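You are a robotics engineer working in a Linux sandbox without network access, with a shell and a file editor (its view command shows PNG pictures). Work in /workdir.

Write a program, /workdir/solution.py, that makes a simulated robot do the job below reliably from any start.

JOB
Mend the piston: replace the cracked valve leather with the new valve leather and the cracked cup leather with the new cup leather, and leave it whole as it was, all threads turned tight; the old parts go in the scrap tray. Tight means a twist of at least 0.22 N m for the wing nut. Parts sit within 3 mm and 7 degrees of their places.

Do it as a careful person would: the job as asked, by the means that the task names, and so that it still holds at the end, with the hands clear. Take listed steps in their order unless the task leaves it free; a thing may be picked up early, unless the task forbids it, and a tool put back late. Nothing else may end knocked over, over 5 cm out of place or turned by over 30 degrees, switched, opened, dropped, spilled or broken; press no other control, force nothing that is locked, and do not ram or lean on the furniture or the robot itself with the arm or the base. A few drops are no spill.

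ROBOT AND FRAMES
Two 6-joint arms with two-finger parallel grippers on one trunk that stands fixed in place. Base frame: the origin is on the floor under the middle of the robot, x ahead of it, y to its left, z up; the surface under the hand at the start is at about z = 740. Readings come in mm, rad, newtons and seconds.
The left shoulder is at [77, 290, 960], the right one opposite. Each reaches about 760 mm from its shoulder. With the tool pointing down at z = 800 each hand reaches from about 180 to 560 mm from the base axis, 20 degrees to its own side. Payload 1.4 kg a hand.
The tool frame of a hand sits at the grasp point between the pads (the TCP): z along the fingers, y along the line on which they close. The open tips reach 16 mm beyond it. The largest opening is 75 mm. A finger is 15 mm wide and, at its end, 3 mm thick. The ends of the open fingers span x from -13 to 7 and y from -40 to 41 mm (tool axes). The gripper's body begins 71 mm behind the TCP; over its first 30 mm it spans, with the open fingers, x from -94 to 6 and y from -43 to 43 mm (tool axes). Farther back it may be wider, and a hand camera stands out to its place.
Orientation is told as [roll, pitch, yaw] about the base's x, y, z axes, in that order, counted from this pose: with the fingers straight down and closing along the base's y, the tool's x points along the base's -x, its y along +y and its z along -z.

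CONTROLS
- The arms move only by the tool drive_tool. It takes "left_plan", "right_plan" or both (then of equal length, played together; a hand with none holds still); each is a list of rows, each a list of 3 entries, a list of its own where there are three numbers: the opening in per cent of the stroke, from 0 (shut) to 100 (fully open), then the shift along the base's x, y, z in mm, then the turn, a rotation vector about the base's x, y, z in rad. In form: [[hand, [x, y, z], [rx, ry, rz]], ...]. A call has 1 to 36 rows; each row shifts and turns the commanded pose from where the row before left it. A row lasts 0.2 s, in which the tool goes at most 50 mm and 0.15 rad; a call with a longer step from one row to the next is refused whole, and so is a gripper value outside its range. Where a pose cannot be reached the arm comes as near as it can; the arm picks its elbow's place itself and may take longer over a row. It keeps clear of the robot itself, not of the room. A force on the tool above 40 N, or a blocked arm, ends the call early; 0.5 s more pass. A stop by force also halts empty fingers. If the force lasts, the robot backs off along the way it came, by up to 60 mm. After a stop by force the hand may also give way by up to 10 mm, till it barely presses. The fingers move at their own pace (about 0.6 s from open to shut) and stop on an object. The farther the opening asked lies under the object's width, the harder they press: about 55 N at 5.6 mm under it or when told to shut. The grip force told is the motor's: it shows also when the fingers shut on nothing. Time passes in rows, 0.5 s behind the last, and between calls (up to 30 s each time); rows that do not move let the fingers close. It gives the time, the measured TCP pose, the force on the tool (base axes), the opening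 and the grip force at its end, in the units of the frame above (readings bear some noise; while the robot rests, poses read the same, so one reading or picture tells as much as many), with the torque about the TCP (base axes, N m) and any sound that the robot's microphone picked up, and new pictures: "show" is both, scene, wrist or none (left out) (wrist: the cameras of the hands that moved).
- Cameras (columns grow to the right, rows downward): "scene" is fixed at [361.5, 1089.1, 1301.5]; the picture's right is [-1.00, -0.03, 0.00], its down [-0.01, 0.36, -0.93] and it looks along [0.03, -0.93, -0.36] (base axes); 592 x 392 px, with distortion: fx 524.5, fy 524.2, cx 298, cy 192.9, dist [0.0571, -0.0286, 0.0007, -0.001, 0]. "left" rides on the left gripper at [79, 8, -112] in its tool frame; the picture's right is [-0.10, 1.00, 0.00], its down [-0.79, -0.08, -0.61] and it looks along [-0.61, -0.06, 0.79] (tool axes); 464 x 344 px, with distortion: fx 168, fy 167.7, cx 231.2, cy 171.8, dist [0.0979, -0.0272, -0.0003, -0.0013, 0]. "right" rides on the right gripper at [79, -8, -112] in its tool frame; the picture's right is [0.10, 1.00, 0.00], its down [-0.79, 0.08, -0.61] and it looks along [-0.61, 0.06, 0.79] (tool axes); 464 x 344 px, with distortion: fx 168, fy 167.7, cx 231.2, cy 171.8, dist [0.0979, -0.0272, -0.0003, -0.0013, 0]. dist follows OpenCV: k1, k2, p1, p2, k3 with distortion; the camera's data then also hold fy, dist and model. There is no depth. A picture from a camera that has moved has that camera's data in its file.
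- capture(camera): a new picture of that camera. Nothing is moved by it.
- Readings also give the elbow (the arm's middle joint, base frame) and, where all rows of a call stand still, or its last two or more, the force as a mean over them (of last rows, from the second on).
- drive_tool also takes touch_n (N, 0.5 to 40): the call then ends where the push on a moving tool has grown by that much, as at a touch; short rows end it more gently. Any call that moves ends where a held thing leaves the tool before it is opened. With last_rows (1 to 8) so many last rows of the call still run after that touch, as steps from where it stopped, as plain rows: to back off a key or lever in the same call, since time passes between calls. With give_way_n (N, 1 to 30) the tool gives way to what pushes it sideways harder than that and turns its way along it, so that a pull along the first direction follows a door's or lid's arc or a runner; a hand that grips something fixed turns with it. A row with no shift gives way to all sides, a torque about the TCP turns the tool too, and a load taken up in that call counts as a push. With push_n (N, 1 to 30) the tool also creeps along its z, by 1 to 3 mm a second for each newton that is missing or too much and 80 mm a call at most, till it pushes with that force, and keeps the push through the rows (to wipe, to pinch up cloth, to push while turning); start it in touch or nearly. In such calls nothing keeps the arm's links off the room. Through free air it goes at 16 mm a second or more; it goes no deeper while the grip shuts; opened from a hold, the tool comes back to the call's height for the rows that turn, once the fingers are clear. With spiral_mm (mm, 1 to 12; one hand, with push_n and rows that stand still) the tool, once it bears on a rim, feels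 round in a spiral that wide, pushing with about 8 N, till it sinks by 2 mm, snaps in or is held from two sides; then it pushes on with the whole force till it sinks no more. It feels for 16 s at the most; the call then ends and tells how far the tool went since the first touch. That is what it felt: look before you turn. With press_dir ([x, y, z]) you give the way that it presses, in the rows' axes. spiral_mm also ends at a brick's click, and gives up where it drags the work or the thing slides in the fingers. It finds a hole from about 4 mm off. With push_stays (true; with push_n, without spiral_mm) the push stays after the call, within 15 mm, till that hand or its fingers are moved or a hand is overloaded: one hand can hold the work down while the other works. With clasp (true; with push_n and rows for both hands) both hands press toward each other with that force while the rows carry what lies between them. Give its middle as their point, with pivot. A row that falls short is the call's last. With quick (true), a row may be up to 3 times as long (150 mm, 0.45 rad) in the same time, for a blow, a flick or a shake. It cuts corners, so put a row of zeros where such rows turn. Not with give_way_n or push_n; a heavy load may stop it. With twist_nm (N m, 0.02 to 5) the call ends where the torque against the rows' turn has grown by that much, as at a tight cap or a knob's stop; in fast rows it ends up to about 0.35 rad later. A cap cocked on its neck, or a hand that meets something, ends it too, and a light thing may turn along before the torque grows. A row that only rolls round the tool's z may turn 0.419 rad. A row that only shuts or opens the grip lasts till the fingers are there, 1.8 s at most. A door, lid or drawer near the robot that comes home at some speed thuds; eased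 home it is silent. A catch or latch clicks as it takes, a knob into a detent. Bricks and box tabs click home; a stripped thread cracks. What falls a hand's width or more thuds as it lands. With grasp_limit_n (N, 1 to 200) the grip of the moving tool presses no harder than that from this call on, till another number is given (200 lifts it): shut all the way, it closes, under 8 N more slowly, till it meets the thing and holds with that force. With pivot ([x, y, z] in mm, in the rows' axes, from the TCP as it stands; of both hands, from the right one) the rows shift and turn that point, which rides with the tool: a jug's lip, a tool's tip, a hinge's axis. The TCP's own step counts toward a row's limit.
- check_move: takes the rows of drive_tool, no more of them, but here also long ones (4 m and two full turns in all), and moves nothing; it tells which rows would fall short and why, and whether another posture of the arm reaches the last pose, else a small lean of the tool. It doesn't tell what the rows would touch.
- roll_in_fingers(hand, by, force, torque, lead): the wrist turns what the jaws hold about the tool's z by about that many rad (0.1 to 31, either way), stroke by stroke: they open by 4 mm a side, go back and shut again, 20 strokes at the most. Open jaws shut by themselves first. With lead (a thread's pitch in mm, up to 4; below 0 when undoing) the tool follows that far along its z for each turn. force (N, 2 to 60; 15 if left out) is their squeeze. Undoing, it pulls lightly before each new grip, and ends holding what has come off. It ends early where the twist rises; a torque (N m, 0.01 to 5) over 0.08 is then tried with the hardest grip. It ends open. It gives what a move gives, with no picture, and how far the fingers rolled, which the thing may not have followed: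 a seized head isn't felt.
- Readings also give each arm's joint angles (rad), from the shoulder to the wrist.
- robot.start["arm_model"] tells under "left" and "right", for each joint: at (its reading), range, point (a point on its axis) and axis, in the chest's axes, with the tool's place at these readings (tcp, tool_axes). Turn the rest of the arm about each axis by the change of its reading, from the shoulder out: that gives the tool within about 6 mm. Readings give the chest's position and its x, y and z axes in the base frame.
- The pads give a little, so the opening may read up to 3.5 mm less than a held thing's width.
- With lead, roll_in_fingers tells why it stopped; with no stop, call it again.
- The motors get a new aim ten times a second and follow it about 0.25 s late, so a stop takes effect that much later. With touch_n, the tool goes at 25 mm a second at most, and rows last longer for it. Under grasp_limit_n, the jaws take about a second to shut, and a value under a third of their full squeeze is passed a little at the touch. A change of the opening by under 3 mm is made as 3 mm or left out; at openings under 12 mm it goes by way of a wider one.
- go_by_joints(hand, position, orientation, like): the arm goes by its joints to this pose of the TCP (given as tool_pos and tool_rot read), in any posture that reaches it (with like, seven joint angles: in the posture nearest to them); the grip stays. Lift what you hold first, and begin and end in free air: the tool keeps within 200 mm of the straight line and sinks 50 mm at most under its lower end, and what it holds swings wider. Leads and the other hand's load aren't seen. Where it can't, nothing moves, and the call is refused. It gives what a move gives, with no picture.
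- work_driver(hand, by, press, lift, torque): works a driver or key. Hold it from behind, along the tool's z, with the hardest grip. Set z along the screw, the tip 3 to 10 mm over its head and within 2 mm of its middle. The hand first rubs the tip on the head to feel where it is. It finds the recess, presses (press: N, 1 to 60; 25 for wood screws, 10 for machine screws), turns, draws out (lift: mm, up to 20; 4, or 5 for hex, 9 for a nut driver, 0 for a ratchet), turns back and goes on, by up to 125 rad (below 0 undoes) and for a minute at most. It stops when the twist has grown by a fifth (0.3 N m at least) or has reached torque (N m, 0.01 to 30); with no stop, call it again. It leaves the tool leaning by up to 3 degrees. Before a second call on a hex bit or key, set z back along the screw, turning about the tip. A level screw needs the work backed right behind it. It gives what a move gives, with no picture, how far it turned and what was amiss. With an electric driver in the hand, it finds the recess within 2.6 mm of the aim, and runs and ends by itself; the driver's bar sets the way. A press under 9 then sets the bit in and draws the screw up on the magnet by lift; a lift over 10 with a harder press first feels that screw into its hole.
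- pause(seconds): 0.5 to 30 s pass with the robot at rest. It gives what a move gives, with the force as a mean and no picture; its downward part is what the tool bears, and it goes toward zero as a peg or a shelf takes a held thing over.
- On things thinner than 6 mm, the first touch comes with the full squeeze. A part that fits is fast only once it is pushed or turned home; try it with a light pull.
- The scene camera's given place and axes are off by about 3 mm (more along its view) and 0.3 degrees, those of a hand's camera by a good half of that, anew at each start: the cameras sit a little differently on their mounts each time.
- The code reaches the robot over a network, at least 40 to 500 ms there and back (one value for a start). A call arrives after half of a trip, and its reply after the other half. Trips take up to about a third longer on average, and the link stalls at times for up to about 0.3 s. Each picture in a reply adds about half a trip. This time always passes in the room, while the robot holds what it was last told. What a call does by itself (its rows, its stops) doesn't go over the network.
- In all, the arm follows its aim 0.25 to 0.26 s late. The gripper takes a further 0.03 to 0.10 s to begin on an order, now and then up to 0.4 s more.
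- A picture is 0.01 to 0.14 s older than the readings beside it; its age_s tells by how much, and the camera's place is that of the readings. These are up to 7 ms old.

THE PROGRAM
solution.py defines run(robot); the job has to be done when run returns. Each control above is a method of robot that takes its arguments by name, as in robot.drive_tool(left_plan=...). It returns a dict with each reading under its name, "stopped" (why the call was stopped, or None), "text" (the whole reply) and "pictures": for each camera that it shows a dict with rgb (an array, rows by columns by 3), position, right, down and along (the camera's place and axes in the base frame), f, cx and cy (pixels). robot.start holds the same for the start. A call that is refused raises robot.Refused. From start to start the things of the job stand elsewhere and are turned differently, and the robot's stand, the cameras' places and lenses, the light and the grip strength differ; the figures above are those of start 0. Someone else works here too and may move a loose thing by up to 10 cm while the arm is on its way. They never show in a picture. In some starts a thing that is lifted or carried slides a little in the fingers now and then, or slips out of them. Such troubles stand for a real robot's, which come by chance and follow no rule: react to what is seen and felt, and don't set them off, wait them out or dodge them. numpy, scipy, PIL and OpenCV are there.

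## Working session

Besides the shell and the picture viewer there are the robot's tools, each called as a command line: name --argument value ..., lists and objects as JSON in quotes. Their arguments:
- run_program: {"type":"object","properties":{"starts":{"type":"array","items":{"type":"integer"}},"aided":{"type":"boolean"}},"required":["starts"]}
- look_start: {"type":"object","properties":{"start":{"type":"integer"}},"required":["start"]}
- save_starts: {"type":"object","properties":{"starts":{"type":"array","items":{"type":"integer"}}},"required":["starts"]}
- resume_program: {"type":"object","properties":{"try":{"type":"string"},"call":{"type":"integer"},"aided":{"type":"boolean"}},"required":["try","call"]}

Start 0 reads:
t: 0.0
left_tool_pos: [305.1, 133.4, 985.8]
left_tool_rot: [0.014, 0.012, 0.002]
left_ft_force: [-0.4, 0.1, 0.0]
left_wrist_torque: [0.02, 0.01, -0.02]
left_grip_width: 74.9
left_grip_force: 0.0
left_joint angles: [0.525, 0.251, 0.0, 1.52, 1.386, 1.576, 0.527]
left_elbow: [134.0, 257.0, 1216.0]
right_tool_pos: [269.6, -450.1, 982.0]
right_tool_rot: [-0.012, -0.002, -0.002]
right_ft_force: [0.8, -0.9, -0.5]
right_wrist_torque: [0.03, 0.0, 0.03]
right_grip_width: 74.9
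right_grip_force: 0.1
right_joint angles: [-0.529, 0.079, 0.0, 1.737, 1.319, 1.581, -0.527]
right_elbow: [95.1, -319.9, 1223.1]
chest position: [0.1, -0.2, 960.0]
chest axes: [[1.0, 0.0, 0.0], [0.0, 1.0, 0.0], [0.0, 0.0, 1.0]]
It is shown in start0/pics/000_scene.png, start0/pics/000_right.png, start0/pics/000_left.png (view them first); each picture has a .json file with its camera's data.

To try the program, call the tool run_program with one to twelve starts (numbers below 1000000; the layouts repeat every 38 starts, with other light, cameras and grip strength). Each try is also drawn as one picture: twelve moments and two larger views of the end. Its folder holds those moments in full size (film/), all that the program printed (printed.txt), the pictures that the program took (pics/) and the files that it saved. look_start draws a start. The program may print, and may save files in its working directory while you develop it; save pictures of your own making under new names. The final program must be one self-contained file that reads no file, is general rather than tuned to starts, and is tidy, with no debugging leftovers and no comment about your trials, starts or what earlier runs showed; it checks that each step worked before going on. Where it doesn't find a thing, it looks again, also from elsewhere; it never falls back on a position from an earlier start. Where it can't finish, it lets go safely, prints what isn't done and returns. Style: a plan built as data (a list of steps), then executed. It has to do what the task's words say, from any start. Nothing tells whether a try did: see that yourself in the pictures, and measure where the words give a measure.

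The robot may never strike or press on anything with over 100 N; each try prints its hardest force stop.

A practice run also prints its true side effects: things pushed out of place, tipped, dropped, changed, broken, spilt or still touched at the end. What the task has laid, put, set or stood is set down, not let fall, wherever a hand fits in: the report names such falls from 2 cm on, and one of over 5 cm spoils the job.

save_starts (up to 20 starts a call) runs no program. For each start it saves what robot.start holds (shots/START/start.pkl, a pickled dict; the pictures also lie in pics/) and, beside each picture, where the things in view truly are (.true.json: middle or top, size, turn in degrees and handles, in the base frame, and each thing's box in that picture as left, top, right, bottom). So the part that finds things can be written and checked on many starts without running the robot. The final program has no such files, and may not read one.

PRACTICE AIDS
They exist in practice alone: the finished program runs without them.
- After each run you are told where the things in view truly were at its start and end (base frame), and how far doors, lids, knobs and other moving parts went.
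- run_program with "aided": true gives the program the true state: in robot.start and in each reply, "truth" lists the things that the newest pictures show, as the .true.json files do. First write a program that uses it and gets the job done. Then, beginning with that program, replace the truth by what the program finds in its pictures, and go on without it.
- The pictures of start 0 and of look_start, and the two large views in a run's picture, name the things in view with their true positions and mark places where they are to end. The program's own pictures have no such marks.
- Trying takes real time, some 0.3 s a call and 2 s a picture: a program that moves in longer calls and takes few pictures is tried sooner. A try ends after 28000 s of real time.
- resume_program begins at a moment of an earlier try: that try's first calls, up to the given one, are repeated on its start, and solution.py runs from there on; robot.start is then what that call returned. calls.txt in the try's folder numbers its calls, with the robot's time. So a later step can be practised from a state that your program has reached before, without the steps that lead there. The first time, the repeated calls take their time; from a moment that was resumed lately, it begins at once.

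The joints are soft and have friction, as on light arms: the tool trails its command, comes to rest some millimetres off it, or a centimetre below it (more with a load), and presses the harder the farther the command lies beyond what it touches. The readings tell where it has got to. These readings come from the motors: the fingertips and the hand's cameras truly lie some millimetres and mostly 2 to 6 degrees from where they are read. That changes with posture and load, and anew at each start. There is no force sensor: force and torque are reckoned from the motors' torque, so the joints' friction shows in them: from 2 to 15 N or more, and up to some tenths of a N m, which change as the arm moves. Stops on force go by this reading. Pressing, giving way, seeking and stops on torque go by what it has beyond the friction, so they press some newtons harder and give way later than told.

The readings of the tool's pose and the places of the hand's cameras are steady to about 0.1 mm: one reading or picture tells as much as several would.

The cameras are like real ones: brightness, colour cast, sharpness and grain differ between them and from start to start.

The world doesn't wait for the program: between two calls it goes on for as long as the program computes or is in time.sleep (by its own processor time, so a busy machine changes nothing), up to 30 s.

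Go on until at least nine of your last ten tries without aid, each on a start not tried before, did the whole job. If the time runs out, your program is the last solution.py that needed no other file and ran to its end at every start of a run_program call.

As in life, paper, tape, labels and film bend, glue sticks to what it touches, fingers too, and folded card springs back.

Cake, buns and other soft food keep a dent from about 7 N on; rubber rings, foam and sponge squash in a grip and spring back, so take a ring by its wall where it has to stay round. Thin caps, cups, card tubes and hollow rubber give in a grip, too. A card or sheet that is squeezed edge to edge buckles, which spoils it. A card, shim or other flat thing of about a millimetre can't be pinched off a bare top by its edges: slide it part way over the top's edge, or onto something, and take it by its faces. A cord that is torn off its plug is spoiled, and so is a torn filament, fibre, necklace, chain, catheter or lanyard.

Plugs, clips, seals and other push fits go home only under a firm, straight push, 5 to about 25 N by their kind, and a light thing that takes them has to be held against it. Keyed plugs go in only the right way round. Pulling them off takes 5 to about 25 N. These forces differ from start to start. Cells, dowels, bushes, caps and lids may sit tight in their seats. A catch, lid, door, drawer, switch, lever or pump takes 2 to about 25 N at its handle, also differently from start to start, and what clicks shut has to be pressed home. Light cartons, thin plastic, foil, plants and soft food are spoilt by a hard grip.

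```bash
cd /workdir; ls -laR . | head -50; cat start0/pics/*.json; nproc; free -g; python3 -c "import cv2, scipy, numpy; print(cv2.__version__, scipy.__version__, numpy.__version__)"; pip list 2>/dev/null
```

```text
.:
total 16
drwxr-xr-x  4 agent agent 4096 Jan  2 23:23 .
drwxr-xr-x 22 root  root  4096 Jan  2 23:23 ..
drwxr-xr-x  2 agent agent 4096 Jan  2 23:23 pics
drwxr-xr-x  3 agent agent 4096 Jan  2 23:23 start0

./pics:
total 8
drwxr-xr-x 2 agent agent 4096 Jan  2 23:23 .
drwxr-xr-x 4 agent agent 4096 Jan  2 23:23 ..

./start0:
total 12
drwxr-xr-x 3 agent agent 4096 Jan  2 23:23 .
drwxr-xr-x 4 agent agent 4096 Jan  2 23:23 ..
drwxr-xr-x 2 agent agent 4096 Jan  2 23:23 pics

./start0/pics:
total 760
drwxr-xr-x 2 agent agent   4096 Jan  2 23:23 .
drwxr-xr-x 3 agent agent   4096 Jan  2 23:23 ..
-rw-r--r-- 1 agent agent    276 Jan  1  1970 000_left.json
-rw-r--r-- 1 agent agent 204037 Jan  1  1970 000_left.png
-rw-r--r-- 1 agent agent    277 Jan  1  1970 000_right.json
-rw-r--r-- 1 agent agent 240954 Jan  1  1970 000_right.png
-rw-r--r-- 1 agent agent    275 Jan  1  1970 000_scene.json
-rw-r--r-- 1 agent agent 310859 Jan  1  1970 000_scene.png
{"position": [227.8, 139.1, 1099.3], "right": [0.0979, 0.9951, 0.0127], "down": [0.7945, -0.0858, 0.6013], "along": [0.5994, -0.0489, -0.799], "f": 168.0, "cx": 231.2, "cy": 171.8, "fy": 167.7, "dist": [0.0979, -0.0272, -0.0003, -0.0013, 0], "model": "radial", "age_s": 0.082}{"position": [189.1, -456.4, 1093.4], "right": [-0.0935, 0.9956, -0.0125], "down": [0.787, 0.0816, 0.6116], "along": [0.6098, 0.0473, -0.7911], "f": 168.0, "cx": 231.2, "cy": 171.8, "fy": 167.7, "dist": [0.0979, -0.0272, -0.0003, -0.0013, 0], "model": "radial", "age_s": 0.083}{"position": [361.5, 1089.1, 1301.5], "right": [-0.9995, -0.0323, 0.0], "down": [-0.0116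, 0.3592, -0.9332], "along": [0.0301, -0.9327, -0.3593], "f": 524.5, "cx": 298.0, "cy": 192.9, "fy": 524.2, "dist": [0.0571, -0.0286, 0.0007, -0.001, 0], "model": "radial", "age_s": 0.09}2
               total        used        free      shared  buff/cache   available
Mem:               3           0           3           0           0           3
Swap:              0           0           0
4.12.0 1.16.1 2.3.5
```

View /workdir/start0/pics/000_scene.png

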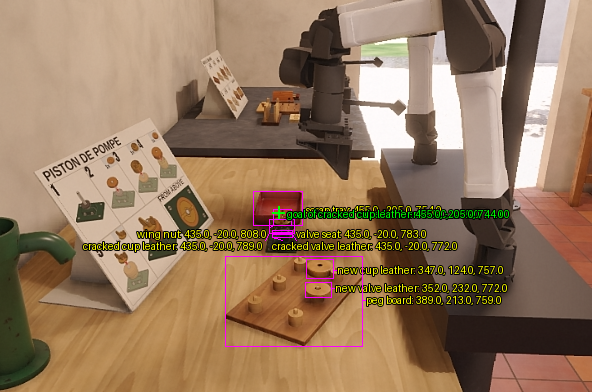

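View /workdir/start0/pics/000_right.png

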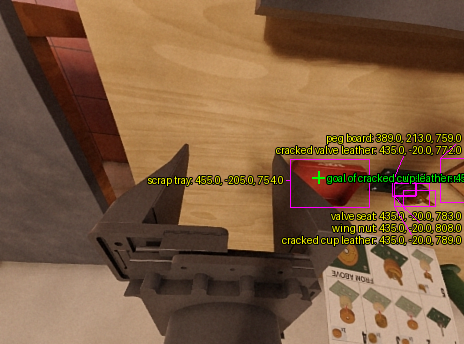

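View /workdir/start0/pics/000_left.png

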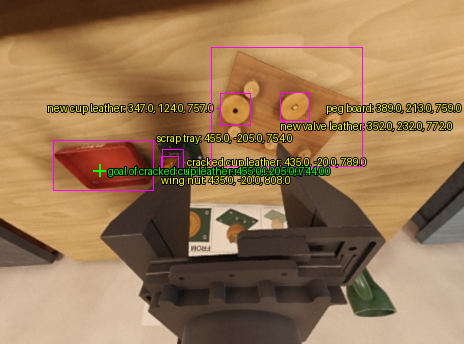

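save_starts --starts '[0,1,2,3,4,5,6,7,8,9,10,11,12,13,14,15,16,17,18,19]'

```text
shots/0: start.pkl, pics/000_scene.true.json, pics/000_right.true.json, pics/000_left.true.json
shots/1: start.pkl, pics/000_scene.true.json, pics/000_right.true.json, pics/000_left.true.json
shots/2: start.pkl, pics/000_scene.true.json, pics/000_right.true.json, pics/000_left.true.json
shots/3: start.pkl, pics/000_scene.true.json, pics/000_right.true.json, pics/000_left.true.json
shots/4: start.pkl, pics/000_scene.true.json, pics/000_right.true.json, pics/000_left.true.json
shots/5: start.pkl, pics/000_scene.true.json, pics/000_right.true.json, pics/000_left.true.json
shots/6: start.pkl, pics/000_scene.true.json, pics/000_right.true.json, pics/000_left.true.json
shots/7: start.pkl, pics/000_scene.true.json, pics/000_right.true.json, pics/000_left.true.json
shots/8: start.pkl, pics/000_scene.true.json, pics/000_right.true.json, pics/000_left.true.json
shots/9: start.pkl, pics/000_scene.true.json, pics/000_right.true.json, pics/000_left.true.json
shots/10: start.pkl, pics/000_scene.true.json, pics/000_right.true.json, pics/000_left.true.json
shots/11: start.pkl, pics/000_scene.true.json, pics/000_right.true.json, pics/000_left.true.json
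shots/12: start.pkl, pics/000_scene.true.json, pics/000_right.true.json, pics/000_left.true.json
shots/13: start.pkl, pics/000_scene.true.json, pics/000_right.true.json, pics/000_left.true.json
shots/14: start.pkl, pics/000_scene.true.json, pics/000_right.true.json, pics/000_left.true.json
shots/15: start.pkl, pics/000_scene.true.json, pics/000_right.true.json, pics/000_left.true.json
shots/16: start.pkl, pics/000_scene.true.json, pics/000_right.true.json, pics/000_left.true.json
shots/17: start.pkl, pics/000_scene.true.json, pics/000_right.true.json, pics/000_left.true.json
shots/18: start.pkl, pics/000_scene.true.json, pics/000_right.true.json, pics/000_left.true.json
shots/19: start.pkl, pics/000_scene.true.json, pics/000_right.true.json, pics/000_left.true.json
```

```bash
cd /workdir; ls -R shots | head -40; cat shots/0/pics/*.true.json
```

```text
shots:
0
1
10
11
12
13
14
15
16
17
18
19
2
3
4
5
6
7
8
9

shots/0:
pics
start.pkl

shots/0/pics:
000_left.json
000_left.png
000_left.true.json
000_right.json
000_right.png
000_right.true.json
000_scene.json
000_scene.png
000_scene.true.json

shots/1:
pics
start.pkl
{"time_s": 0.0, "things": [{"name": "new valve leather", "centre": [352.0, 232.0, 772.0], "size": [48.0, 48.0, 4.0], "yaw": -117.0, "tilt": 0, "foot_top_z": [770.0, 774.0], "box": [280, 92, 309, 120]}, {"name": "valve seat", "centre": [435.0, -20.0, 783.0], "size": [49.0, 49.0, 18.0], "yaw": -90.0, "tilt": 0, "foot_top_z": [774.0, 792.0]}, {"name": "new cup leather", "centre": [347.0, 124.0, 757.0], "size": [57.0, 57.0, 14.0], "yaw": 123.0, "tilt": 0, "foot_top_z": [750.0, 764.0], "box": [220, 93, 250, 125]}, {"name": "wing nut", "centre": [435.0, -20.0, 808.0], "size": [48.0, 40.0, 24.0], "yaw": -90.0, "tilt": 0, "foot_top_z": [796.0, 820.0], "box": [161, 156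, 178, 173]}, {"name": "cracked valve leather", "centre": [435.0, -20.0, 772.0], "size": [48.0, 48.0, 4.0], "yaw": -90.0, "tilt": 0, "foot_top_z": [770.0, 774.0]}, {"name": "cracked cup leather", "centre": [435.0, -20.0, 789.0], "size": [57.0, 57.0, 14.0], "yaw": -90.0, "tilt": 0, "foot_top_z": [781.0, 796.0], "box": [162, 149, 183, 170]}, {"name": "scrap tray", "top": [455.0, -205.0, 744.0], "size": [156.0, 106.0], "yaw": -90.0}, {"name": "peg board", "centre": [389.0, 213.0, 759.0], "size": [250.0, 164.0, 38.0], "yaw": -117.0, "tilt": 0, "foot_top_z": [740.0, 778.0], "box": [211, 47, 362, 166]}, {"name": "scrap tray", "centre": [455.0, -205.0, 754.0], "size": [170.0, 120.0, 28.0], "yaw": -90.0, "tilt": 0, "foot_top_z": [740.0, 768.0], "box": [53, 140, 153, 190]}]}{"time_s": 0.0, "things": [{"name": "new valve leather", "centre": [352.0, 232.0, 772.0], "size": [48.0, 48.0, 4.0], "yaw": -117.0, "tilt": 0, "foot_top_z": [770.0, 774.0]}, {"name": "valve seat", "centre": [435.0, -20.0, 783.0], "size": [49.0, 49.0, 18.0], "yaw": -90.0, "tilt": 0, "foot_top_z": [774.0, 792.0], "box": [394, 182, 416, 195]}, {"name": "new cup leather", "centre": [347.0, 124.0, 757.0], "size": [57.0, 57.0, 14.0], "yaw": 123.0, "tilt": 0, "foot_top_z": [750.0, 764.0]}, {"name": "wing nut", "centre": [435.0, -20.0, 808.0], "size": [48.0, 40.0, 24.0], "yaw": -90.0, "tilt": 0, "foot_top_z": [796.0, 820.0], "box": [403, 190, 435, 206]}, {"name": "cracked valve leather", "centre": [435.0, -20.0, 772.0], "size": [48.0, 48.0, 4.0], "yaw": -90.0, "tilt": 0, "foot_top_z": [770.0, 774.0], "box": [392, 182, 415, 196]}, {"name": "cracked cup leather", "centre": [435.0, -20.0, 789.0], "size": [57.0, 57.0, 14.0], "yaw": -90.0, "tilt": 0, "foot_top_z": [781.0, 796.0], "box": [394, 183, 429, 206]}, {"name": "scrap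 tray", "top": [455.0, -205.0, 744.0], "size": [156.0, 106.0], "yaw": -90.0}, {"name": "peg board", "centre": [389.0, 213.0, 759.0], "size": [250.0, 164.0, 38.0], "yaw": -117.0, "tilt": 0, "foot_top_z": [740.0, 778.0], "box": [440, 158, 471, 202]}, {"name": "scrap tray", "centre": [455.0, -205.0, 754.0], "size": [170.0, 120.0, 28.0], "yaw": -90.0, "tilt": 0, "foot_top_z": [740.0, 768.0], "box": [290, 159, 369, 207]}]}{"time_s": 0.0, "things": [{"name": "new valve leather", "centre": [352.0, 232.0, 772.0], "size": [48.0, 48.0, 4.0], "yaw": -117.0, "tilt": 0, "foot_top_z": [770.0, 774.0], "box": [305, 282, 331, 297]}, {"name": "valve seat", "centre": [435.0, -20.0, 783.0], "size": [49.0, 49.0, 18.0], "yaw": -90.0, "tilt": 0, "foot_top_z": [774.0, 792.0], "box": [272, 230, 292, 234]}, {"name": "new cup leather", "centre": [347.0, 124.0, 757.0], "size": [57.0, 57.0, 14.0], "yaw": 123.0, "tilt": 0, "foot_top_z": [750.0, 764.0], "box": [306, 259, 333, 278]}, {"name": "wing nut", "centre": [435.0, -20.0, 808.0], "size": [48.0, 40.0, 24.0], "yaw": -90.0, "tilt": 0, "foot_top_z": [796.0, 820.0], "box": [273, 209, 291, 225]}, {"name": "cracked valve leather", "centre": [435.0, -20.0, 772.0], "size": [48.0, 48.0, 4.0], "yaw": -90.0, "tilt": 0, "foot_top_z": [770.0, 774.0], "box": [272, 232, 292, 237]}, {"name": "cracked cup leather", "centre": [435.0, -20.0, 789.0], "size": [57.0, 57.0, 14.0], "yaw": -90.0, "tilt": 0, "foot_top_z": [781.0, 796.0], "box": [269, 219, 294, 233]}, {"name": "scrap tray", "top": [455.0, -205.0, 744.0], "size": [156.0, 106.0], "yaw": -90.0}, {"name": "peg board", "centre": [389.0, 213.0, 759.0], "size": [250.0, 164.0, 38.0], "yaw": -117.0, "tilt": 0, "foot_top_z": [740.0, 778.0], "box": [225, 256, 362, 346]}, {"name": "scrap tray", "centre": [455.0, -205.0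, 754.0], "size": [170.0, 120.0, 28.0], "yaw": -90.0, "tilt": 0, "foot_top_z": [740.0, 768.0], "box": [253, 191, 302, 225]}]}
```

save_starts --starts '[20,21,22,23,24,25,26,27,28,29,30,31,32,33,34,35,36,37]'

```text
shots/20: start.pkl, pics/000_scene.true.json, pics/000_right.true.json, pics/000_left.true.json
shots/21: start.pkl, pics/000_scene.true.json, pics/000_right.true.json, pics/000_left.true.json
shots/22: start.pkl, pics/000_scene.true.json, pics/000_right.true.json, pics/000_left.true.json
shots/23: start.pkl, pics/000_scene.true.json, pics/000_right.true.json, pics/000_left.true.json
shots/24: start.pkl, pics/000_scene.true.json, pics/000_right.true.json, pics/000_left.true.json
shots/25: start.pkl, pics/000_scene.true.json, pics/000_right.true.json, pics/000_left.true.json
shots/26: start.pkl, pics/000_scene.true.json, pics/000_right.true.json, pics/000_left.true.json
shots/27: start.pkl, pics/000_scene.true.json, pics/000_right.true.json, pics/000_left.true.json
shots/28: start.pkl, pics/000_scene.true.json, pics/000_right.true.json, pics/000_left.true.json
shots/29: start.pkl, pics/000_scene.true.json, pics/000_right.true.json, pics/000_left.true.json
shots/30: start.pkl, pics/000_scene.true.json, pics/000_right.true.json, pics/000_left.true.json
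shots/31: start.pkl, pics/000_scene.true.json, pics/000_right.true.json, pics/000_left.true.json
shots/32: start.pkl, pics/000_scene.true.json, pics/000_right.true.json, pics/000_left.true.json
shots/33: start.pkl, pics/000_scene.true.json, pics/000_right.true.json, pics/000_left.true.json
shots/34: start.pkl, pics/000_scene.true.json, pics/000_right.true.json, pics/000_left.true.json
shots/35: start.pkl, pics/000_scene.true.json, pics/000_right.true.json, pics/000_left.true.json
shots/36: start.pkl, pics/000_scene.true.json, pics/000_right.true.json, pics/000_left.true.json
shots/37: start.pkl, pics/000_scene.true.json, pics/000_right.true.json, pics/000_left.true.json
```

```bash
cd /workdir; mkdir -p tmp; cat > tmp/a.py <<'E'
import pickle, json, numpy as np, cv2
d=pickle.load(open('shots/0/start.pkl','rb'))
for k,v in d.items():
    if k!='pictures': print(k, v)
print({k:{a:(b if a!='rgb' else b.shape) for a,b in v.items()} for k,v in d['pictures'].items()})
im=cv2.imread('shots/0/pics/000_scene.png')
cv2.imwrite('tmp/s0.png',cv2.resize(im[100:360,20:380],None,fx=4,fy=4,interpolation=cv2.INTER_CUBIC))
E
python3 tmp/a.py
```

```text
stopped None
text t: 0.0
left_tool_pos: [305.1, 133.4, 985.8]
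left_tool_rot: [0.014, 0.012, 0.002]
left_ft_force: [-0.4, 0.1, 0.0]
left_wrist_torque: [0.02, 0.01, -0.02]
left_grip_width: 74.9
left_grip_force: 0.0
left_joint angles: [0.525, 0.251, 0.0, 1.52, 1.386, 1.576, 0.527]
left_elbow: [134.0, 257.0, 1216.0]
right_tool_pos: [269.6, -450.1, 982.0]
right_tool_rot: [-0.012, -0.002, -0.002]
right_ft_force: [0.8, -0.9, -0.5]
right_wrist_torque: [0.03, 0.0, 0.03]
right_grip_width: 74.9
right_grip_force: 0.1
right_joint angles: [-0.529, 0.079, 0.0, 1.737, 1.319, 1.581, -0.527]
right_elbow: [95.1, -319.9, 1223.1]
chest position: [0.1, -0.2, 960.0]
chest axes: [[1.0, 0.0, 0.0], [0.0, 1.0, 0.0], [0.0, 0.0, 1.0]]
t 0.0
left_tool_pos [305.1, 133.4, 985.8]
left_tool_rot [0.014, 0.012, 0.002]
left_ft_force [-0.4, 0.1, 0.0]
left_wrist_torque [0.02, 0.01, -0.02]
left_grip_width 74.9
left_grip_force 0.0
left_joint angles [0.525, 0.251, 0.0, 1.52, 1.386, 1.576, 0.527]
left_elbow [134.0, 257.0, 1216.0]
right_tool_pos [269.6, -450.1, 982.0]
right_tool_rot [-0.012, -0.002, -0.002]
right_ft_force [0.8, -0.9, -0.5]
right_wrist_torque [0.03, 0.0, 0.03]
right_grip_width 74.9
right_grip_force 0.1
right_joint angles [-0.529, 0.079, 0.0, 1.737, 1.319, 1.581, -0.527]
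right_elbow [95.1, -319.9, 1223.1]
chest position [0.1, -0.2, 960.0]
chest axes [[1.0, 0.0, 0.0], [0.0, 1.0, 0.0], [0.0, 0.0, 1.0]]
arm_model {'left': {'at': [0.52569, 0.25133, 0.00017, 1.52088, 1.38632, 1.57656, 0.52744], 'range': [[-2.58309, 3.01942], [-1.53589, 2.05949], [0.0, 0.0], [0.03491, 3.05433], [-1.53589, 1.53589], [0.03491, 3.10669], [-2.05949, 2.05949]], 'point': [[60.0, 300.0, -40.9], [77.3, 289.9, 0.0], [77.3, 289.9, 0.0], [134.1, 257.0, 255.7], [352.1, 130.5, 265.5], [385.2, 111.4, 190.9], [350.6, 131.7, 156.2]], 'axis': [[0.0, 0.0, -1.0], [0.5017, 0.865, 0.0], [0.0, 0.0, 0.0], [0.5017, 0.865, 0.0], [0.5017, 0.865, 0.0], [0.8649, -0.5017, -0.0167], [0.0116, -0.0134, 0.9998]], 'slides': [False, False, False, False, False, False, False], 'tcp': [305.1, 133.3, 25.8], 'tool_axes': [[-0.9999, -0.0019, 0.0115], [-0.0017, 0.9999, 0.0135], [-0.0116, 0.0134, -0.9998]]}, 'right': {'at': [-0.52866, 0.07802, 0.0, 1.73713, 1.3186, 1.58109, -0.52657], 'range': [[-2.58309, 3.01942], [-1.53589, 2.05949], [0.0, 0.0], [0.03491, 3.05433], [-1.53589, 1.53589], [0.03491, 3.10669], [-2.05949, 2.05949]], 'point': [[60.0, -300.0, -40.9], [77.3, -310.1, 0.0], [77.3, -310.1, 0.0], [95.1, -320.4, 263.2], [312.9, -447.7, 262.1], [347.5, -467.9, 188.5], [313.4, -448.4, 152.9]], 'axis': [[0.0, 0.0, 1.0], [0.5043, 0.8635, 0.0], [0.0, 0.0, 0.0], [0.5043, 0.8635, 0.0], [0.5043, 0.8635, 0.0], [-0.8635, 0.5043, -0.0078], [0.0015, -0.0129, -0.9999]], 'slides': [False, False, False, False, False, False, False], 'tcp': [269.6, -450.0, 21.8], 'tool_axes': [[-1.0, 0.0021, -0.0016], [0.0021, 0.9999, -0.0129], [0.0015, -0.0129, -0.9999]]}}
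{'scene': {'position': array([ 361.5, 1089.1, 1301.5]), 'right': array([-0.9995, -0.0323,  0.    ]), 'down': array([-0.0116,  0.3592, -0.9332]), 'along': array([ 0.0301, -0.9327, -0.3593]), 'f': 524.5, 'cx': 298.0, 'cy': 192.9, 'fy': 524.2, 'dist': array([ 0.0571, -0.0286,  0.0007, -0.001 ,  0.    ]), 'model': 'radial', 'age_s': 0.09, 'rgb': (392, 592, 3)}, 'right': {'position': array([ 189.1, -456.4, 1093.4]), 'right': array([-0.0935,  0.9956, -0.0125]), 'down': array([0.787 , 0.0816, 0.6116]), 'along': array([ 0.6098,  0.0473, -0.7911]), 'f': 168.0, 'cx': 231.2, 'cy': 171.8, 'fy': 167.7, 'dist': array([ 0.0979, -0.0272, -0.0003, -0.0013,  0.    ]), 'model': 'radial', 'age_s': 0.083, 'rgb': (344, 464, 3)}, 'left': {'position': array([ 227.8,  139.1, 1099.3]), 'right': array([0.0979, 0.9951, 0.0127]), 'down': array([ 0.7945, -0.0858,  0.6013]), 'along': array([ 0.5994, -0.0489, -0.799 ]), 'f': 168.0, 'cx': 231.2, 'cy': 171.8, 'fy': 167.7, 'dist': array([ 0.0979, -0.0272, -0.0003, -0.0013,  0.    ]), 'model': 'radial', 'age_s': 0.082, 'rgb': (344, 464, 3)}}
```

View /workdir/tmp/s0.png

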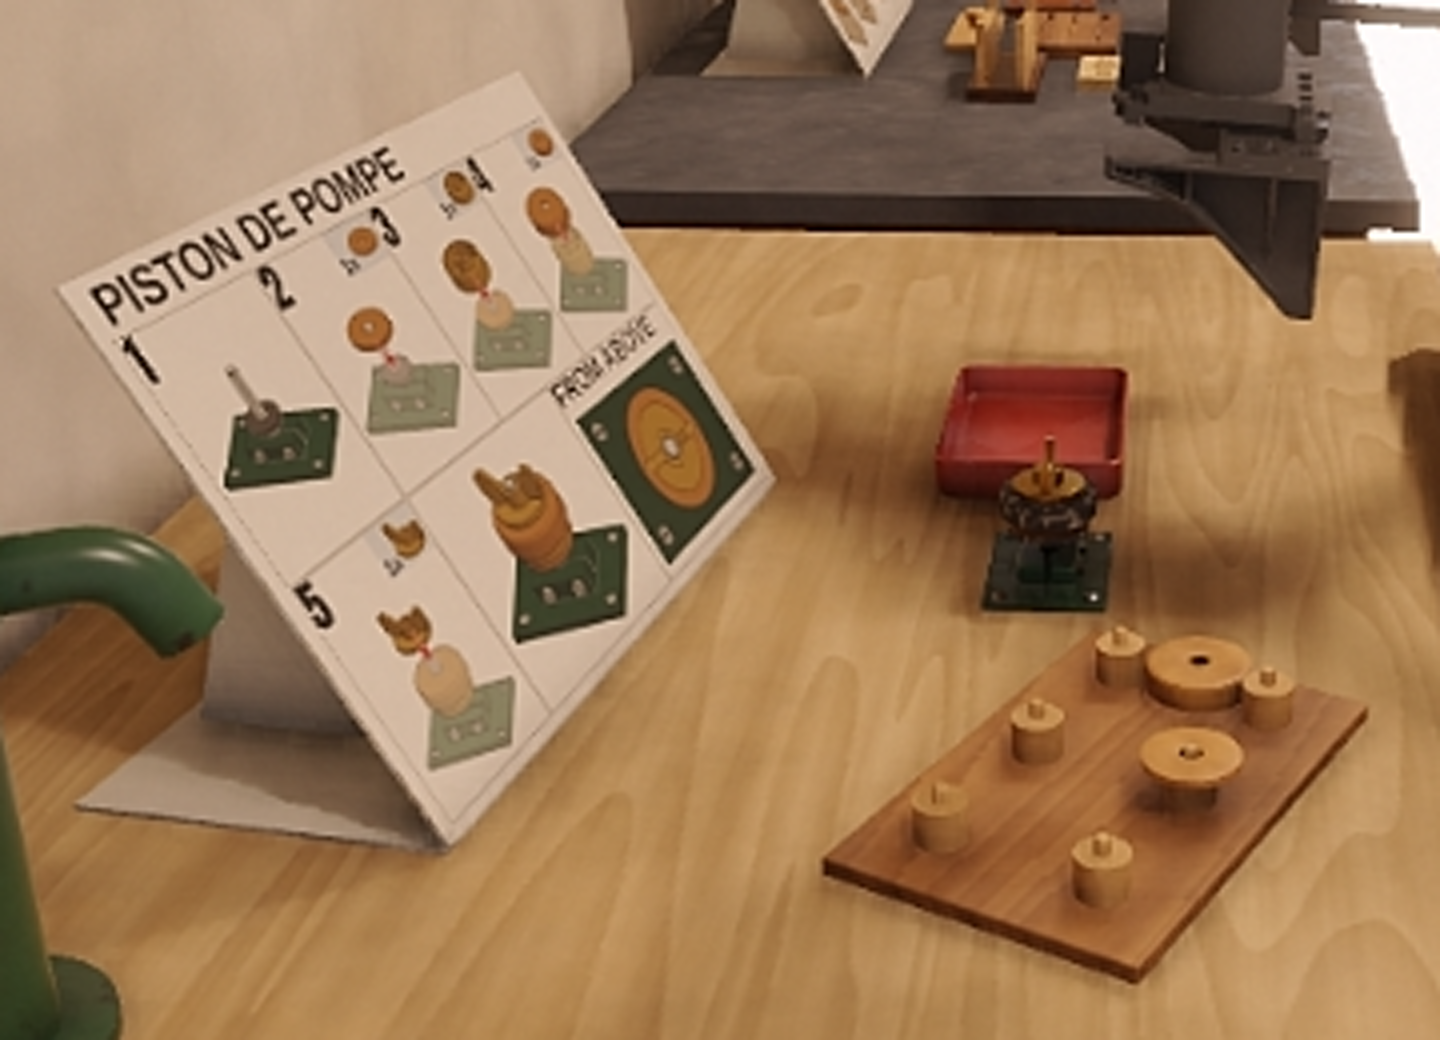

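```bash
cd /workdir; cat > tmp/a.py <<'E'
import pickle, json, numpy as np, cv2
for s in range(38):
    d=pickle.load(open(f'shots/{s}/start.pkl','rb'))
    T={}
    for c in ('scene','left','right'):
        for t in json.load(open(f'shots/{s}/pics/000_{c}.true.json'))['things']:
            if 'centre' in t: T[t['name']]=t
    print(s, 'cam',d['pictures']['scene']['position'], 'L',d['left_tool_pos'],'R',d['right_tool_pos'], d['chest position'])
    print('    ',' | '.join(f"{''.join(w[0] for w in k.split())} {[int(x) for x in t['centre']]} {int(t['yaw'])} {t['tilt']}" for k,t in sorted(T.items())))
    if s<5: print('    ', {k:t['size'] for k,t in T.items()})
ims=[cv2.imread(f'shots/{s}/pics/000_scene.png') for s in range(38)]
for j in range(4):
    sub=ims[j*12:j*12+12]
    while len(sub)<12: sub.append(np.zeros_like(ims[0]))
    cv2.imwrite(f'tmp/m{j}.png',np.vstack([np.hstack(sub[i*3:i*3+3]) for i in range(4)]))
E
python3 tmp/a.py
```

```text
0 cam [ 361.5 1089.1 1301.5] L [305.1, 133.4, 985.8] R [269.6, -450.1, 982.0] [0.1, -0.2, 960.0]
     ccl [435, -20, 789] -90 0 | cvl [435, -20, 772] -90 0 | ncl [347, 124, 757] 123 0 | nvl [352, 232, 772] -117 0 | pb [389, 213, 759] -117 0 | st [455, -205, 754] -90 0 | vs [435, -20, 783] -90 0 | wn [435, -20, 808] -90 0
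     {'new valve leather': [48.0, 48.0, 4.0], 'valve seat': [49.0, 49.0, 18.0], 'new cup leather': [57.0, 57.0, 14.0], 'wing nut': [48.0, 40.0, 24.0], 'cracked valve leather': [48.0, 48.0, 4.0], 'cracked cup leather': [57.0, 57.0, 14.0], 'peg board': [250.0, 164.0, 38.0], 'scrap tray': [170.0, 120.0, 28.0]}
1 cam [ 329.9 1143.9 1233.7] L [270.0, 450.0, 983.8] R [306.1, -130.3, 984.5] [-0.1, 0.0, 960.1]
     ccl [485, -70, 789] -90 0 | cvl [485, -70, 772] -90 0 | ncl [389, 141, 747] -175 0 | nvl [532, 125, 772] -76 0 | pb [573, 135, 759] -76 0 | st [505, -255, 754] -90 0 | vs [485, -70, 783] -90 0 | wn [485, -70, 808] -90 0
     {'new valve leather': [48.0, 48.0, 4.0], 'valve seat': [49.0, 49.0, 18.0], 'new cup leather': [57.0, 57.0, 14.0], 'wing nut': [48.0, 40.0, 24.0], 'cracked valve leather': [48.0, 48.0, 4.0], 'cracked cup leather': [57.0, 57.0, 14.0], 'scrap tray': [170.0, 120.0, 28.0], 'peg board': [250.0, 164.0, 38.0]}
2 cam [  -51.2 -1247.   1561. ] L [314.5, 110.5, 985.1] R [304.8, -135.4, 1009.2] [-0.1, -0.1, 960.1]
     ccl [435, -70, 789] -90 0 | cvl [435, -70, 772] -90 0 | ncl [355, 225, 747] -74 0 | nvl [417, 148, 772] -102 0 | pb [459, 139, 759] -102 0 | ppl [691, -201, 873] -92 0 | st [455, -255, 754] -90 0 | vs [435, -70, 783] -90 0 | wn [435, -70, 808] -90 0
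     {'new valve leather': [48.0, 48.0, 4.0], 'valve seat': [49.0, 49.0, 18.0], 'new cup leather': [57.0, 57.0, 14.0], 'wing nut': [48.0, 40.0, 24.0], 'cracked valve leather': [48.0, 48.0, 4.0], 'cracked cup leather': [57.0, 57.0, 14.0], 'peg board': [250.0, 164.0, 38.0], 'scrap tray': [170.0, 120.0, 28.0], 'pump piston leaflet': [420.0, 193.0, 265.0]}
3 cam [  73.6 -949.3 1224.2] L [306.4, 129.6, 985.0] R [301.1, -141.6, 984.3] [0.1, -0.1, 959.9]
     ccl [435, -20, 789] -90 0 | cvl [435, -20, 772] -90 0 | ncl [514, 72, 747] -45 0 | nvl [383, 196, 772] -69 0 | pb [423, 211, 759] -69 0 | st [455, -205, 754] -90 0 | vs [435, -20, 783] -90 0 | wn [435, -20, 808] -90 0
     {'new valve leather': [48.0, 48.0, 4.0], 'valve seat': [49.0, 49.0, 18.0], 'new cup leather': [57.0, 57.0, 14.0], 'wing nut': [48.0, 40.0, 24.0], 'cracked valve leather': [48.0, 48.0, 4.0], 'cracked cup leather': [57.0, 57.0, 14.0], 'peg board': [250.0, 164.0, 38.0], 'scrap tray': [170.0, 120.0, 28.0]}
4 cam [  176.3 -1827.3  1516. ] L [263.1, 76.9, 985.1] R [288.6, -169.3, 1031.5] [-0.1, 0.1, 959.9]
     ccl [485, -70, 789] -90 0 | ncl [549, 18, 755] -1 17 | nvl [468, 140, 772] -82 0 | pb [510, 147, 759] -82 0 | st [505, -255, 754] -90 0 | wn [485, -70, 808] -90 0
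     {'new valve leather': [48.0, 48.0, 4.0], 'new cup leather': [57.0, 57.0, 14.0], 'wing nut': [48.0, 40.0, 24.0], 'cracked cup leather': [57.0, 57.0, 14.0], 'peg board': [250.0, 164.0, 38.0], 'scrap tray': [170.0, 120.0, 28.0]}
5 cam [-158.4 1134.3 1386.5] L [311.7, 118.2, 984.9] R [303.8, -136.1, 984.6] [-0.1, 0.1, 959.9]
     ccl [435, -20, 789] -90 0 | cvl [435, -20, 772] -90 0 | ncl [342, 161, 747] -8 0 | nvl [540, 96, 772] -95 0 | pb [582, 93, 759] -95 0 | st [455, -205, 754] -90 0 | vs [435, -20, 783] -90 0 | wn [435, -20, 808] -90 0
6 cam [ -16.1 -798.  1164.4] L [253.6, 102.3, 1029.0] R [311.8, -125.0, 984.6] [0.2, 0.1, 960.0]
     ccl [485, -20, 789] -90 0 | cvl [485, -20, 772] -90 0 | ncl [409, 14, 747] -164 0 | nvl [562, 188, 772] -93 0 | st [505, -205, 754] -90 0 | vs [485, -20, 783] -90 0 | wn [485, -20, 808] -90 0
7 cam [-184.9 1109.1 1313.4] L [266.4, 66.2, 985.1] R [288.0, -169.3, 984.6] [-0.0, 0.1, 960.0]
     ccl [435, -70, 789] -90 0 | cvl [435, -70, 772] -90 0 | ncl [333, 33, 755] -5 16 | nvl [343, 175, 772] -112 0 | pb [382, 160, 759] -112 0 | ppl [681, -49, 873] -82 0 | st [455, -255, 754] -90 0 | vs [435, -70, 783] -90 0 | wn [435, -70, 808] -90 0
8 cam [ 112.   845.9 1468.5] L [294.7, 156.4, 985.1] R [315.1, -109.1, 984.2] [-0.0, -0.1, 960.0]
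     ccl [485, 30, 789] -90 0 | cvl [485, 30, 772] -90 0 | ncl [391, 240, 747] 103 0 | nvl [576, 225, 772] -102 0 | pb [617, 216, 759] -102 0 | st [505, -155, 754] -90 0 | vs [485, 30, 783] -90 0 | wn [485, 30, 808] -90 0
9 cam [  231.3 -1164.9  1138.4] L [315.3, 114.5, 984.3] R [294.2, -156.4, 985.1] [0.2, 0.0, 960.1]
     ccl [435, -70, 789] -90 0 | cvl [435, -70, 772] -90 0 | ncl [530, -62, 747] 142 0 | nvl [365, 136, 772] -85 0 | pb [408, 140, 759] -85 0 | st [455, -255, 754] -90 0 | vs [435, -70, 783] -90 0 | wn [435, -70, 808] -90 0
10 cam [  205.5 -1230.3  1838. ] L [301.1, 137.3, 984.4] R [250.1, -106.8, 1023.2] [0.0, 0.1, 960.0]
     ccl [485, -70, 789] -90 0 | ncl [393, 138, 747] -149 0 | nvl [513, 138, 772] -93 0 | pb [555, 136, 759] -93 0 | st [505, -255, 754] -90 0 | wn [485, -70, 808] -90 0
11 cam [ 500.4 1449.1 1509.4] L [260.7, 83.1, 1025.1] R [309.1, -123.8, 984.4] [0.0, -0.0, 959.9]
     ccl [485, -70, 789] -90 0 | ncl [386, 114, 747] -61 0 | nvl [502, 174, 772] -96 0 | pb [544, 170, 759] -96 0 | st [505, -255, 754] -90 0 | wn [485, -70, 808] -90 0
12 cam [ 204.8 1197.3 1231.5] L [311.7, 240.4, 985.2] R [267.8, -54.8, 984.1] [0.2, -0.0, 959.9]
     ccl [435, 80, 789] -90 0 | cvl [435, 80, 772] -90 0 | ncl [334, 92, 747] -69 0 | nvl [318, 325, 772] -108 0 | pb [359, 312, 759] -108 0 | st [455, -105, 754] -90 0 | vs [435, 80, 783] -90 0 | wn [435, 80, 808] -90 0
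13 cam [ 224.5 1358.5 1592.7] L [289.7, 166.4, 985.5] R [302.8, -138.8, 1008.7] [-0.0, -0.0, 960.0]
     ccl [435, -20, 789] -90 0 | cvl [435, -20, 772] -90 0 | ncl [348, 206, 747] 106 0 | nvl [475, 189, 772] -86 0 | pb [517, 192, 759] -86 0 | st [455, -205, 754] -90 0 | wn [435, -20, 808] -90 0
14 cam [  15.8    2.3 1485. ] L [328.1, 214.4, 984.0] R [277.0, -440.5, 982.9] [0.1, -0.0, 959.8]
     ccl [435, -20, 789] -90 0 | cvl [435, -20, 772] -90 0 | ncl [265, 257, 755] 177 16 | nvl [306, 186, 772] -95 0 | pb [349, 182, 759] -95 0 | st [455, -205, 754] -90 0 | vs [435, -20, 783] -90 0 | wn [435, -20, 808] -90 0
15 cam [  224.5 -1343.1  1209.1] L [301.1, 142.9, 985.1] R [262.3, -77.4, 984.6] [0.1, -0.0, 960.1]
     ccl [485, 30, 789] -90 0 | cvl [485, 30, 772] -90 0 | ncl [652, 76, 747] 64 0 | nvl [535, 212, 772] -78 0 | pb [577, 221, 759] -78 0 | st [505, -155, 754] -90 0 | vs [485, 30, 783] -90 0 | wn [485, 30, 808] -90 0
16 cam [ -14.7 -867.  1388.9] L [267.4, 55.8, 1006.4] R [280.4, -181.7, 1021.1] [0.2, -0.1, 960.0]
     ccl [435, -70, 789] -90 0 | cvl [435, -70, 772] -90 0 | ncl [343, -50, 747] -18 0 | nvl [356, 160, 772] -71 0 | pb [396, 174, 759] -71 0 | st [455, -255, 754] -90 0 | vs [435, -70, 783] -90 0 | wn [435, -70, 808] -90 0
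17 cam [ 256.6 -938.1 1201.4] L [337.1, 206.6, 984.7] R [264.2, -70.2, 984.2] [0.0, -0.0, 959.9]
     ccl [435, 80, 789] -90 0 | cvl [435, 80, 772] -90 0 | ncl [603, 123, 747] 74 0 | nvl [471, 265, 772] -79 0 | pb [513, 273, 759] -79 0 | st [455, -105, 754] -90 0 | vs [435, 80, 783] -90 0 | wn [435, 80, 808] -90 0
18 cam [-346.9 2000.9 1863. ] L [338.1, 206.5, 985.2] R [317.0, -106.6, 984.2] [-0.1, 0.1, 959.9]
     ccl [435, -20, 789] -90 0 | cvl [435, -20, 772] -90 0 | ncl [345, 187, 747] 14 0 | nvl [538, 172, 772] -83 0 | pb [580, 177, 759] -83 0 | st [455, -205, 754] -90 0 | wn [435, -20, 808] -90 0
19 cam [  337.7 -1534.4  1364.6] L [270.5, 41.5, 986.0] R [326.2, -222.4, 1011.7] [-0.2, 0.1, 960.1]
     ccl [435, -120, 789] -90 0 | cvl [435, -120, 772] -90 0 | ncl [567, -57, 754] 21 13 | nvl [510, 103, 772] -104 0 | pb [551, 93, 759] -104 0 | st [455, -305, 754] -90 0 | vs [435, -120, 783] -90 0 | wn [435, -120, 808] -90 0
20 cam [ 327.3  979.7 1274.8] L [309.0, 128.3, 984.7] R [296.3, -152.3, 984.9] [0.1, 0.1, 960.1]
     ccl [435, -70, 789] -90 0 | cvl [435, -70, 772] -90 0 | ncl [410, 54, 753] 52 12 | nvl [489, 158, 772] -108 0 | pb [530, 145, 759] -108 0 | st [455, -255, 754] -90 0 | vs [435, -70, 783] -90 0 | wn [435, -70, 808] -90 0
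21 cam [  69.4 1964.6 2219.3] L [262.5, 72.9, 986.0] R [291.0, -164.8, 984.9] [-0.1, -0.0, 960.0]
     ccl [435, -70, 789] -90 0 | ncl [340, 101, 747] -180 0 | nvl [515, 106, 772] -92 0 | pb [557, 104, 759] -92 0 | st [455, -255, 754] -90 0 | wn [435, -70, 808] -90 0
22 cam [  128.2 -1225.6  1785.6] L [302.5, 138.2, 984.8] R [253.0, -101.4, 1009.6] [-0.2, -0.1, 959.7]
     ccl [435, -20, 789] -90 0 | ncl [334, 142, 747] 80 0 | nvl [451, 158, 772] -91 0 | pb [493, 157, 759] -91 0 | st [455, -205, 754] -90 0 | wn [435, -20, 808] -90 0
23 cam [  23.5  873.3 1248.5] L [284.4, 176.1, 1025.6] R [271.1, -446.6, 982.8] [-0.1, 0.1, 960.0]
     ccl [435, -20, 789] -90 0 | cvl [435, -20, 772] -90 0 | ncl [301, 157, 747] 179 0 | nvl [422, 229, 772] -117 0 | pb [460, 210, 759] -117 0 | st [455, -205, 754] -90 0 | vs [435, -20, 783] -90 0 | wn [435, -20, 808] -90 0
24 cam [ 335.2 -801.1 1586. ] L [300.3, 145.4, 985.5] R [263.5, -72.9, 984.2] [-0.1, -0.1, 959.9]
     ccl [485, 30, 789] -90 0 | cvl [485, 30, 772] -90 0 | ncl [572, 104, 754] 84 14 | nvl [561, 244, 772] -87 0 | pb [603, 246, 759] -87 0 | st [505, -155, 754] -90 0 | wn [485, 30, 808] -90 0
25 cam [   3.6 1234.5 2240.9] L [257.2, 93.6, 1016.0] R [255.4, -94.0, 1023.8] [0.1, -0.1, 960.0]
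     ccl [435, -20, 789] -90 0 | ncl [517, -39, 747] 163 0 | nvl [405, 203, 772] -115 0 | pb [444, 185, 759] -115 0 | st [455, -205, 754] -90 0 | wn [435, -20, 808] -90 0
26 cam [ -12.  -864.9 1242.4] L [293.9, 265.2, 1005.4] R [266.3, -56.6, 984.7] [0.1, -0.1, 960.0]
     ccl [435, 80, 789] -90 0 | cvl [435, 80, 772] -90 0 | ncl [388, 164, 757] -150 0 | nvl [299, 263, 772] -73 0 | pb [340, 275, 759] -73 0 | st [455, -105, 754] -90 0 | vs [435, 80, 783] -90 0 | wn [435, 80, 808] -90 0
27 cam [ 243.6 1090.1 1153.1] L [279.2, 185.1, 1013.0] R [264.7, -66.2, 984.4] [0.2, 0.1, 960.1]
     ccl [485, 80, 789] -90 0 | cvl [485, 80, 772] -90 0 | ncl [391, 149, 747] 59 0 | nvl [597, 232, 772] -93 0 | pb [639, 229, 759] -93 0 | st [505, -105, 754] -90 0 | vs [485, 80, 783] -90 0 | wn [485, 80, 808] -90 0
28 cam [   53.  -1757.8  1722.4] L [309.6, 128.1, 984.9] R [292.9, -158.8, 984.4] [-0.0, 0.0, 959.9]
     ccl [435, -20, 789] -90 0 | ncl [302, 46, 754] 68 14 | nvl [336, 161, 772] -84 0 | pb [379, 165, 759] -84 0 | ppl [697, -40, 873] -81 0 | st [455, -205, 754] -90 0 | wn [435, -20, 808] -90 0
29 cam [ 217.7 1271.4 1542. ] L [254.7, 99.2, 1009.1] R [293.1, -161.5, 984.5] [0.1, 0.1, 960.0]
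     ccl [435, -70, 789] -90 0 | ncl [353, 37, 747] -100 0 | nvl [487, 127, 772] -90 0 | pb [529, 128, 759] -90 0 | st [455, -255, 754] -90 0 | vs [435, -70, 783] -90 0 | wn [435, -70, 808] -90 0
30 cam [ -60.4 1120.6 1240.1] L [267.7, 54.6, 985.7] R [283.4, -175.8, 1024.3] [0.0, 0.0, 960.0]
     ccl [435, -120, 789] -90 0 | cvl [435, -120, 772] -90 0 | ncl [476, -44, 755] 103 16 | nvl [378, 66, 772] -71 0 | pb [418, 80, 759] -71 0 | st [455, -305, 754] -90 0 | vs [435, -120, 783] -90 0 | wn [435, -120, 808] -90 0
31 cam [ 204.  -948.6 1300.7] L [281.7, 432.3, 1004.4] R [278.3, -184.4, 1033.8] [0.1, 0.1, 959.9]
     ccl [485, -120, 789] -90 0 | cvl [485, -120, 772] -90 0 | ncl [401, 135, 747] 61 0 | nvl [530, 71, 772] -85 0 | st [505, -305, 754] -90 0 | vs [485, -120, 783] -90 0 | wn [485, -120, 808] -90 0
32 cam [ 219.2  893.4 1305.9] L [305.6, 132.1, 985.2] R [297.4, -148.8, 1014.5] [0.0, 0.0, 960.1]
     ccl [435, -20, 789] -90 0 | cvl [435, -20, 772] -90 0 | ncl [527, 49, 755] -20 17 | nvl [502, 186, 772] -96 0 | pb [544, 182, 759] -96 0 | st [455, -205, 754] -90 0 | vs [435, -20, 783] -90 0 | wn [435, -20, 808] -90 0
33 cam [ -433.6 -1930.7  2218. ] L [296.8, 150.8, 984.2] R [264.5, -457.4, 983.1] [-0.0, 0.1, 959.9]
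     ccl [435, -20, 789] -90 0 | cvl [435, -20, 772] -90 0 | ncl [287, 69, 754] 169 14 | nvl [339, 200, 772] -108 0 | pb [379, 187, 759] -108 0 | st [455, -205, 754] -90 0 | vs [435, -20, 783] -90 0 | wn [435, -20, 808] -90 0
34 cam [ 2.1300e+01 -9.0000e-01  1.4902e+03] L [307.3, 128.2, 985.1] R [299.1, -151.1, 1010.7] [-0.0, 0.1, 960.0]
     ccl [485, -70, 789] -90 0 | ncl [394, 68, 747] 159 0 | nvl [512, 171, 772] -101 0 | pb [554, 163, 759] -101 0 | st [505, -255, 754] -90 0 | wn [485, -70, 808] -90 0
35 cam [  22.2  822.3 1195.7] L [296.0, 152.4, 985.0] R [310.9, -118.8, 984.5] [-0.0, -0.0, 960.0]
     ccl [485, 30, 789] -90 0 | cvl [485, 30, 772] -90 0 | ncl [580, 31, 747] -79 0 | nvl [414, 211, 772] -76 0 | pb [455, 221, 759] -76 0 | st [505, -155, 754] -90 0 | vs [485, 30, 783] -90 0 | wn [485, 30, 808] -90 0
36 cam [-276.2  948.3 1390.6] L [261.2, 78.3, 985.6] R [321.6, -229.2, 984.8] [-0.1, -0.1, 960.1]
     ccl [435, -70, 789] -90 0 | cvl [435, -70, 772] -90 0 | ncl [328, -6, 747] 125 0 | nvl [381, 124, 772] -82 0 | pb [423, 130, 759] -82 0 | st [455, -255, 754] -90 0 | vs [435, -70, 783] -90 0 | wn [435, -70, 808] -90 0
37 cam [ 278.7  978.4 1167.1] L [259.9, 78.2, 986.0] R [317.7, -233.9, 984.9] [0.1, 0.2, 960.1]
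     ccl [435, -70, 789] -90 0 | cvl [435, -70, 772] -90 0 | ncl [524, -100, 747] -174 0 | nvl [457, 171, 772] -95 0 | pb [499, 168, 759] -95 0 | st [455, -255, 754] -90 0 | vs [435, -70, 783] -90 0 | wn [435, -70, 808] -90 0
```

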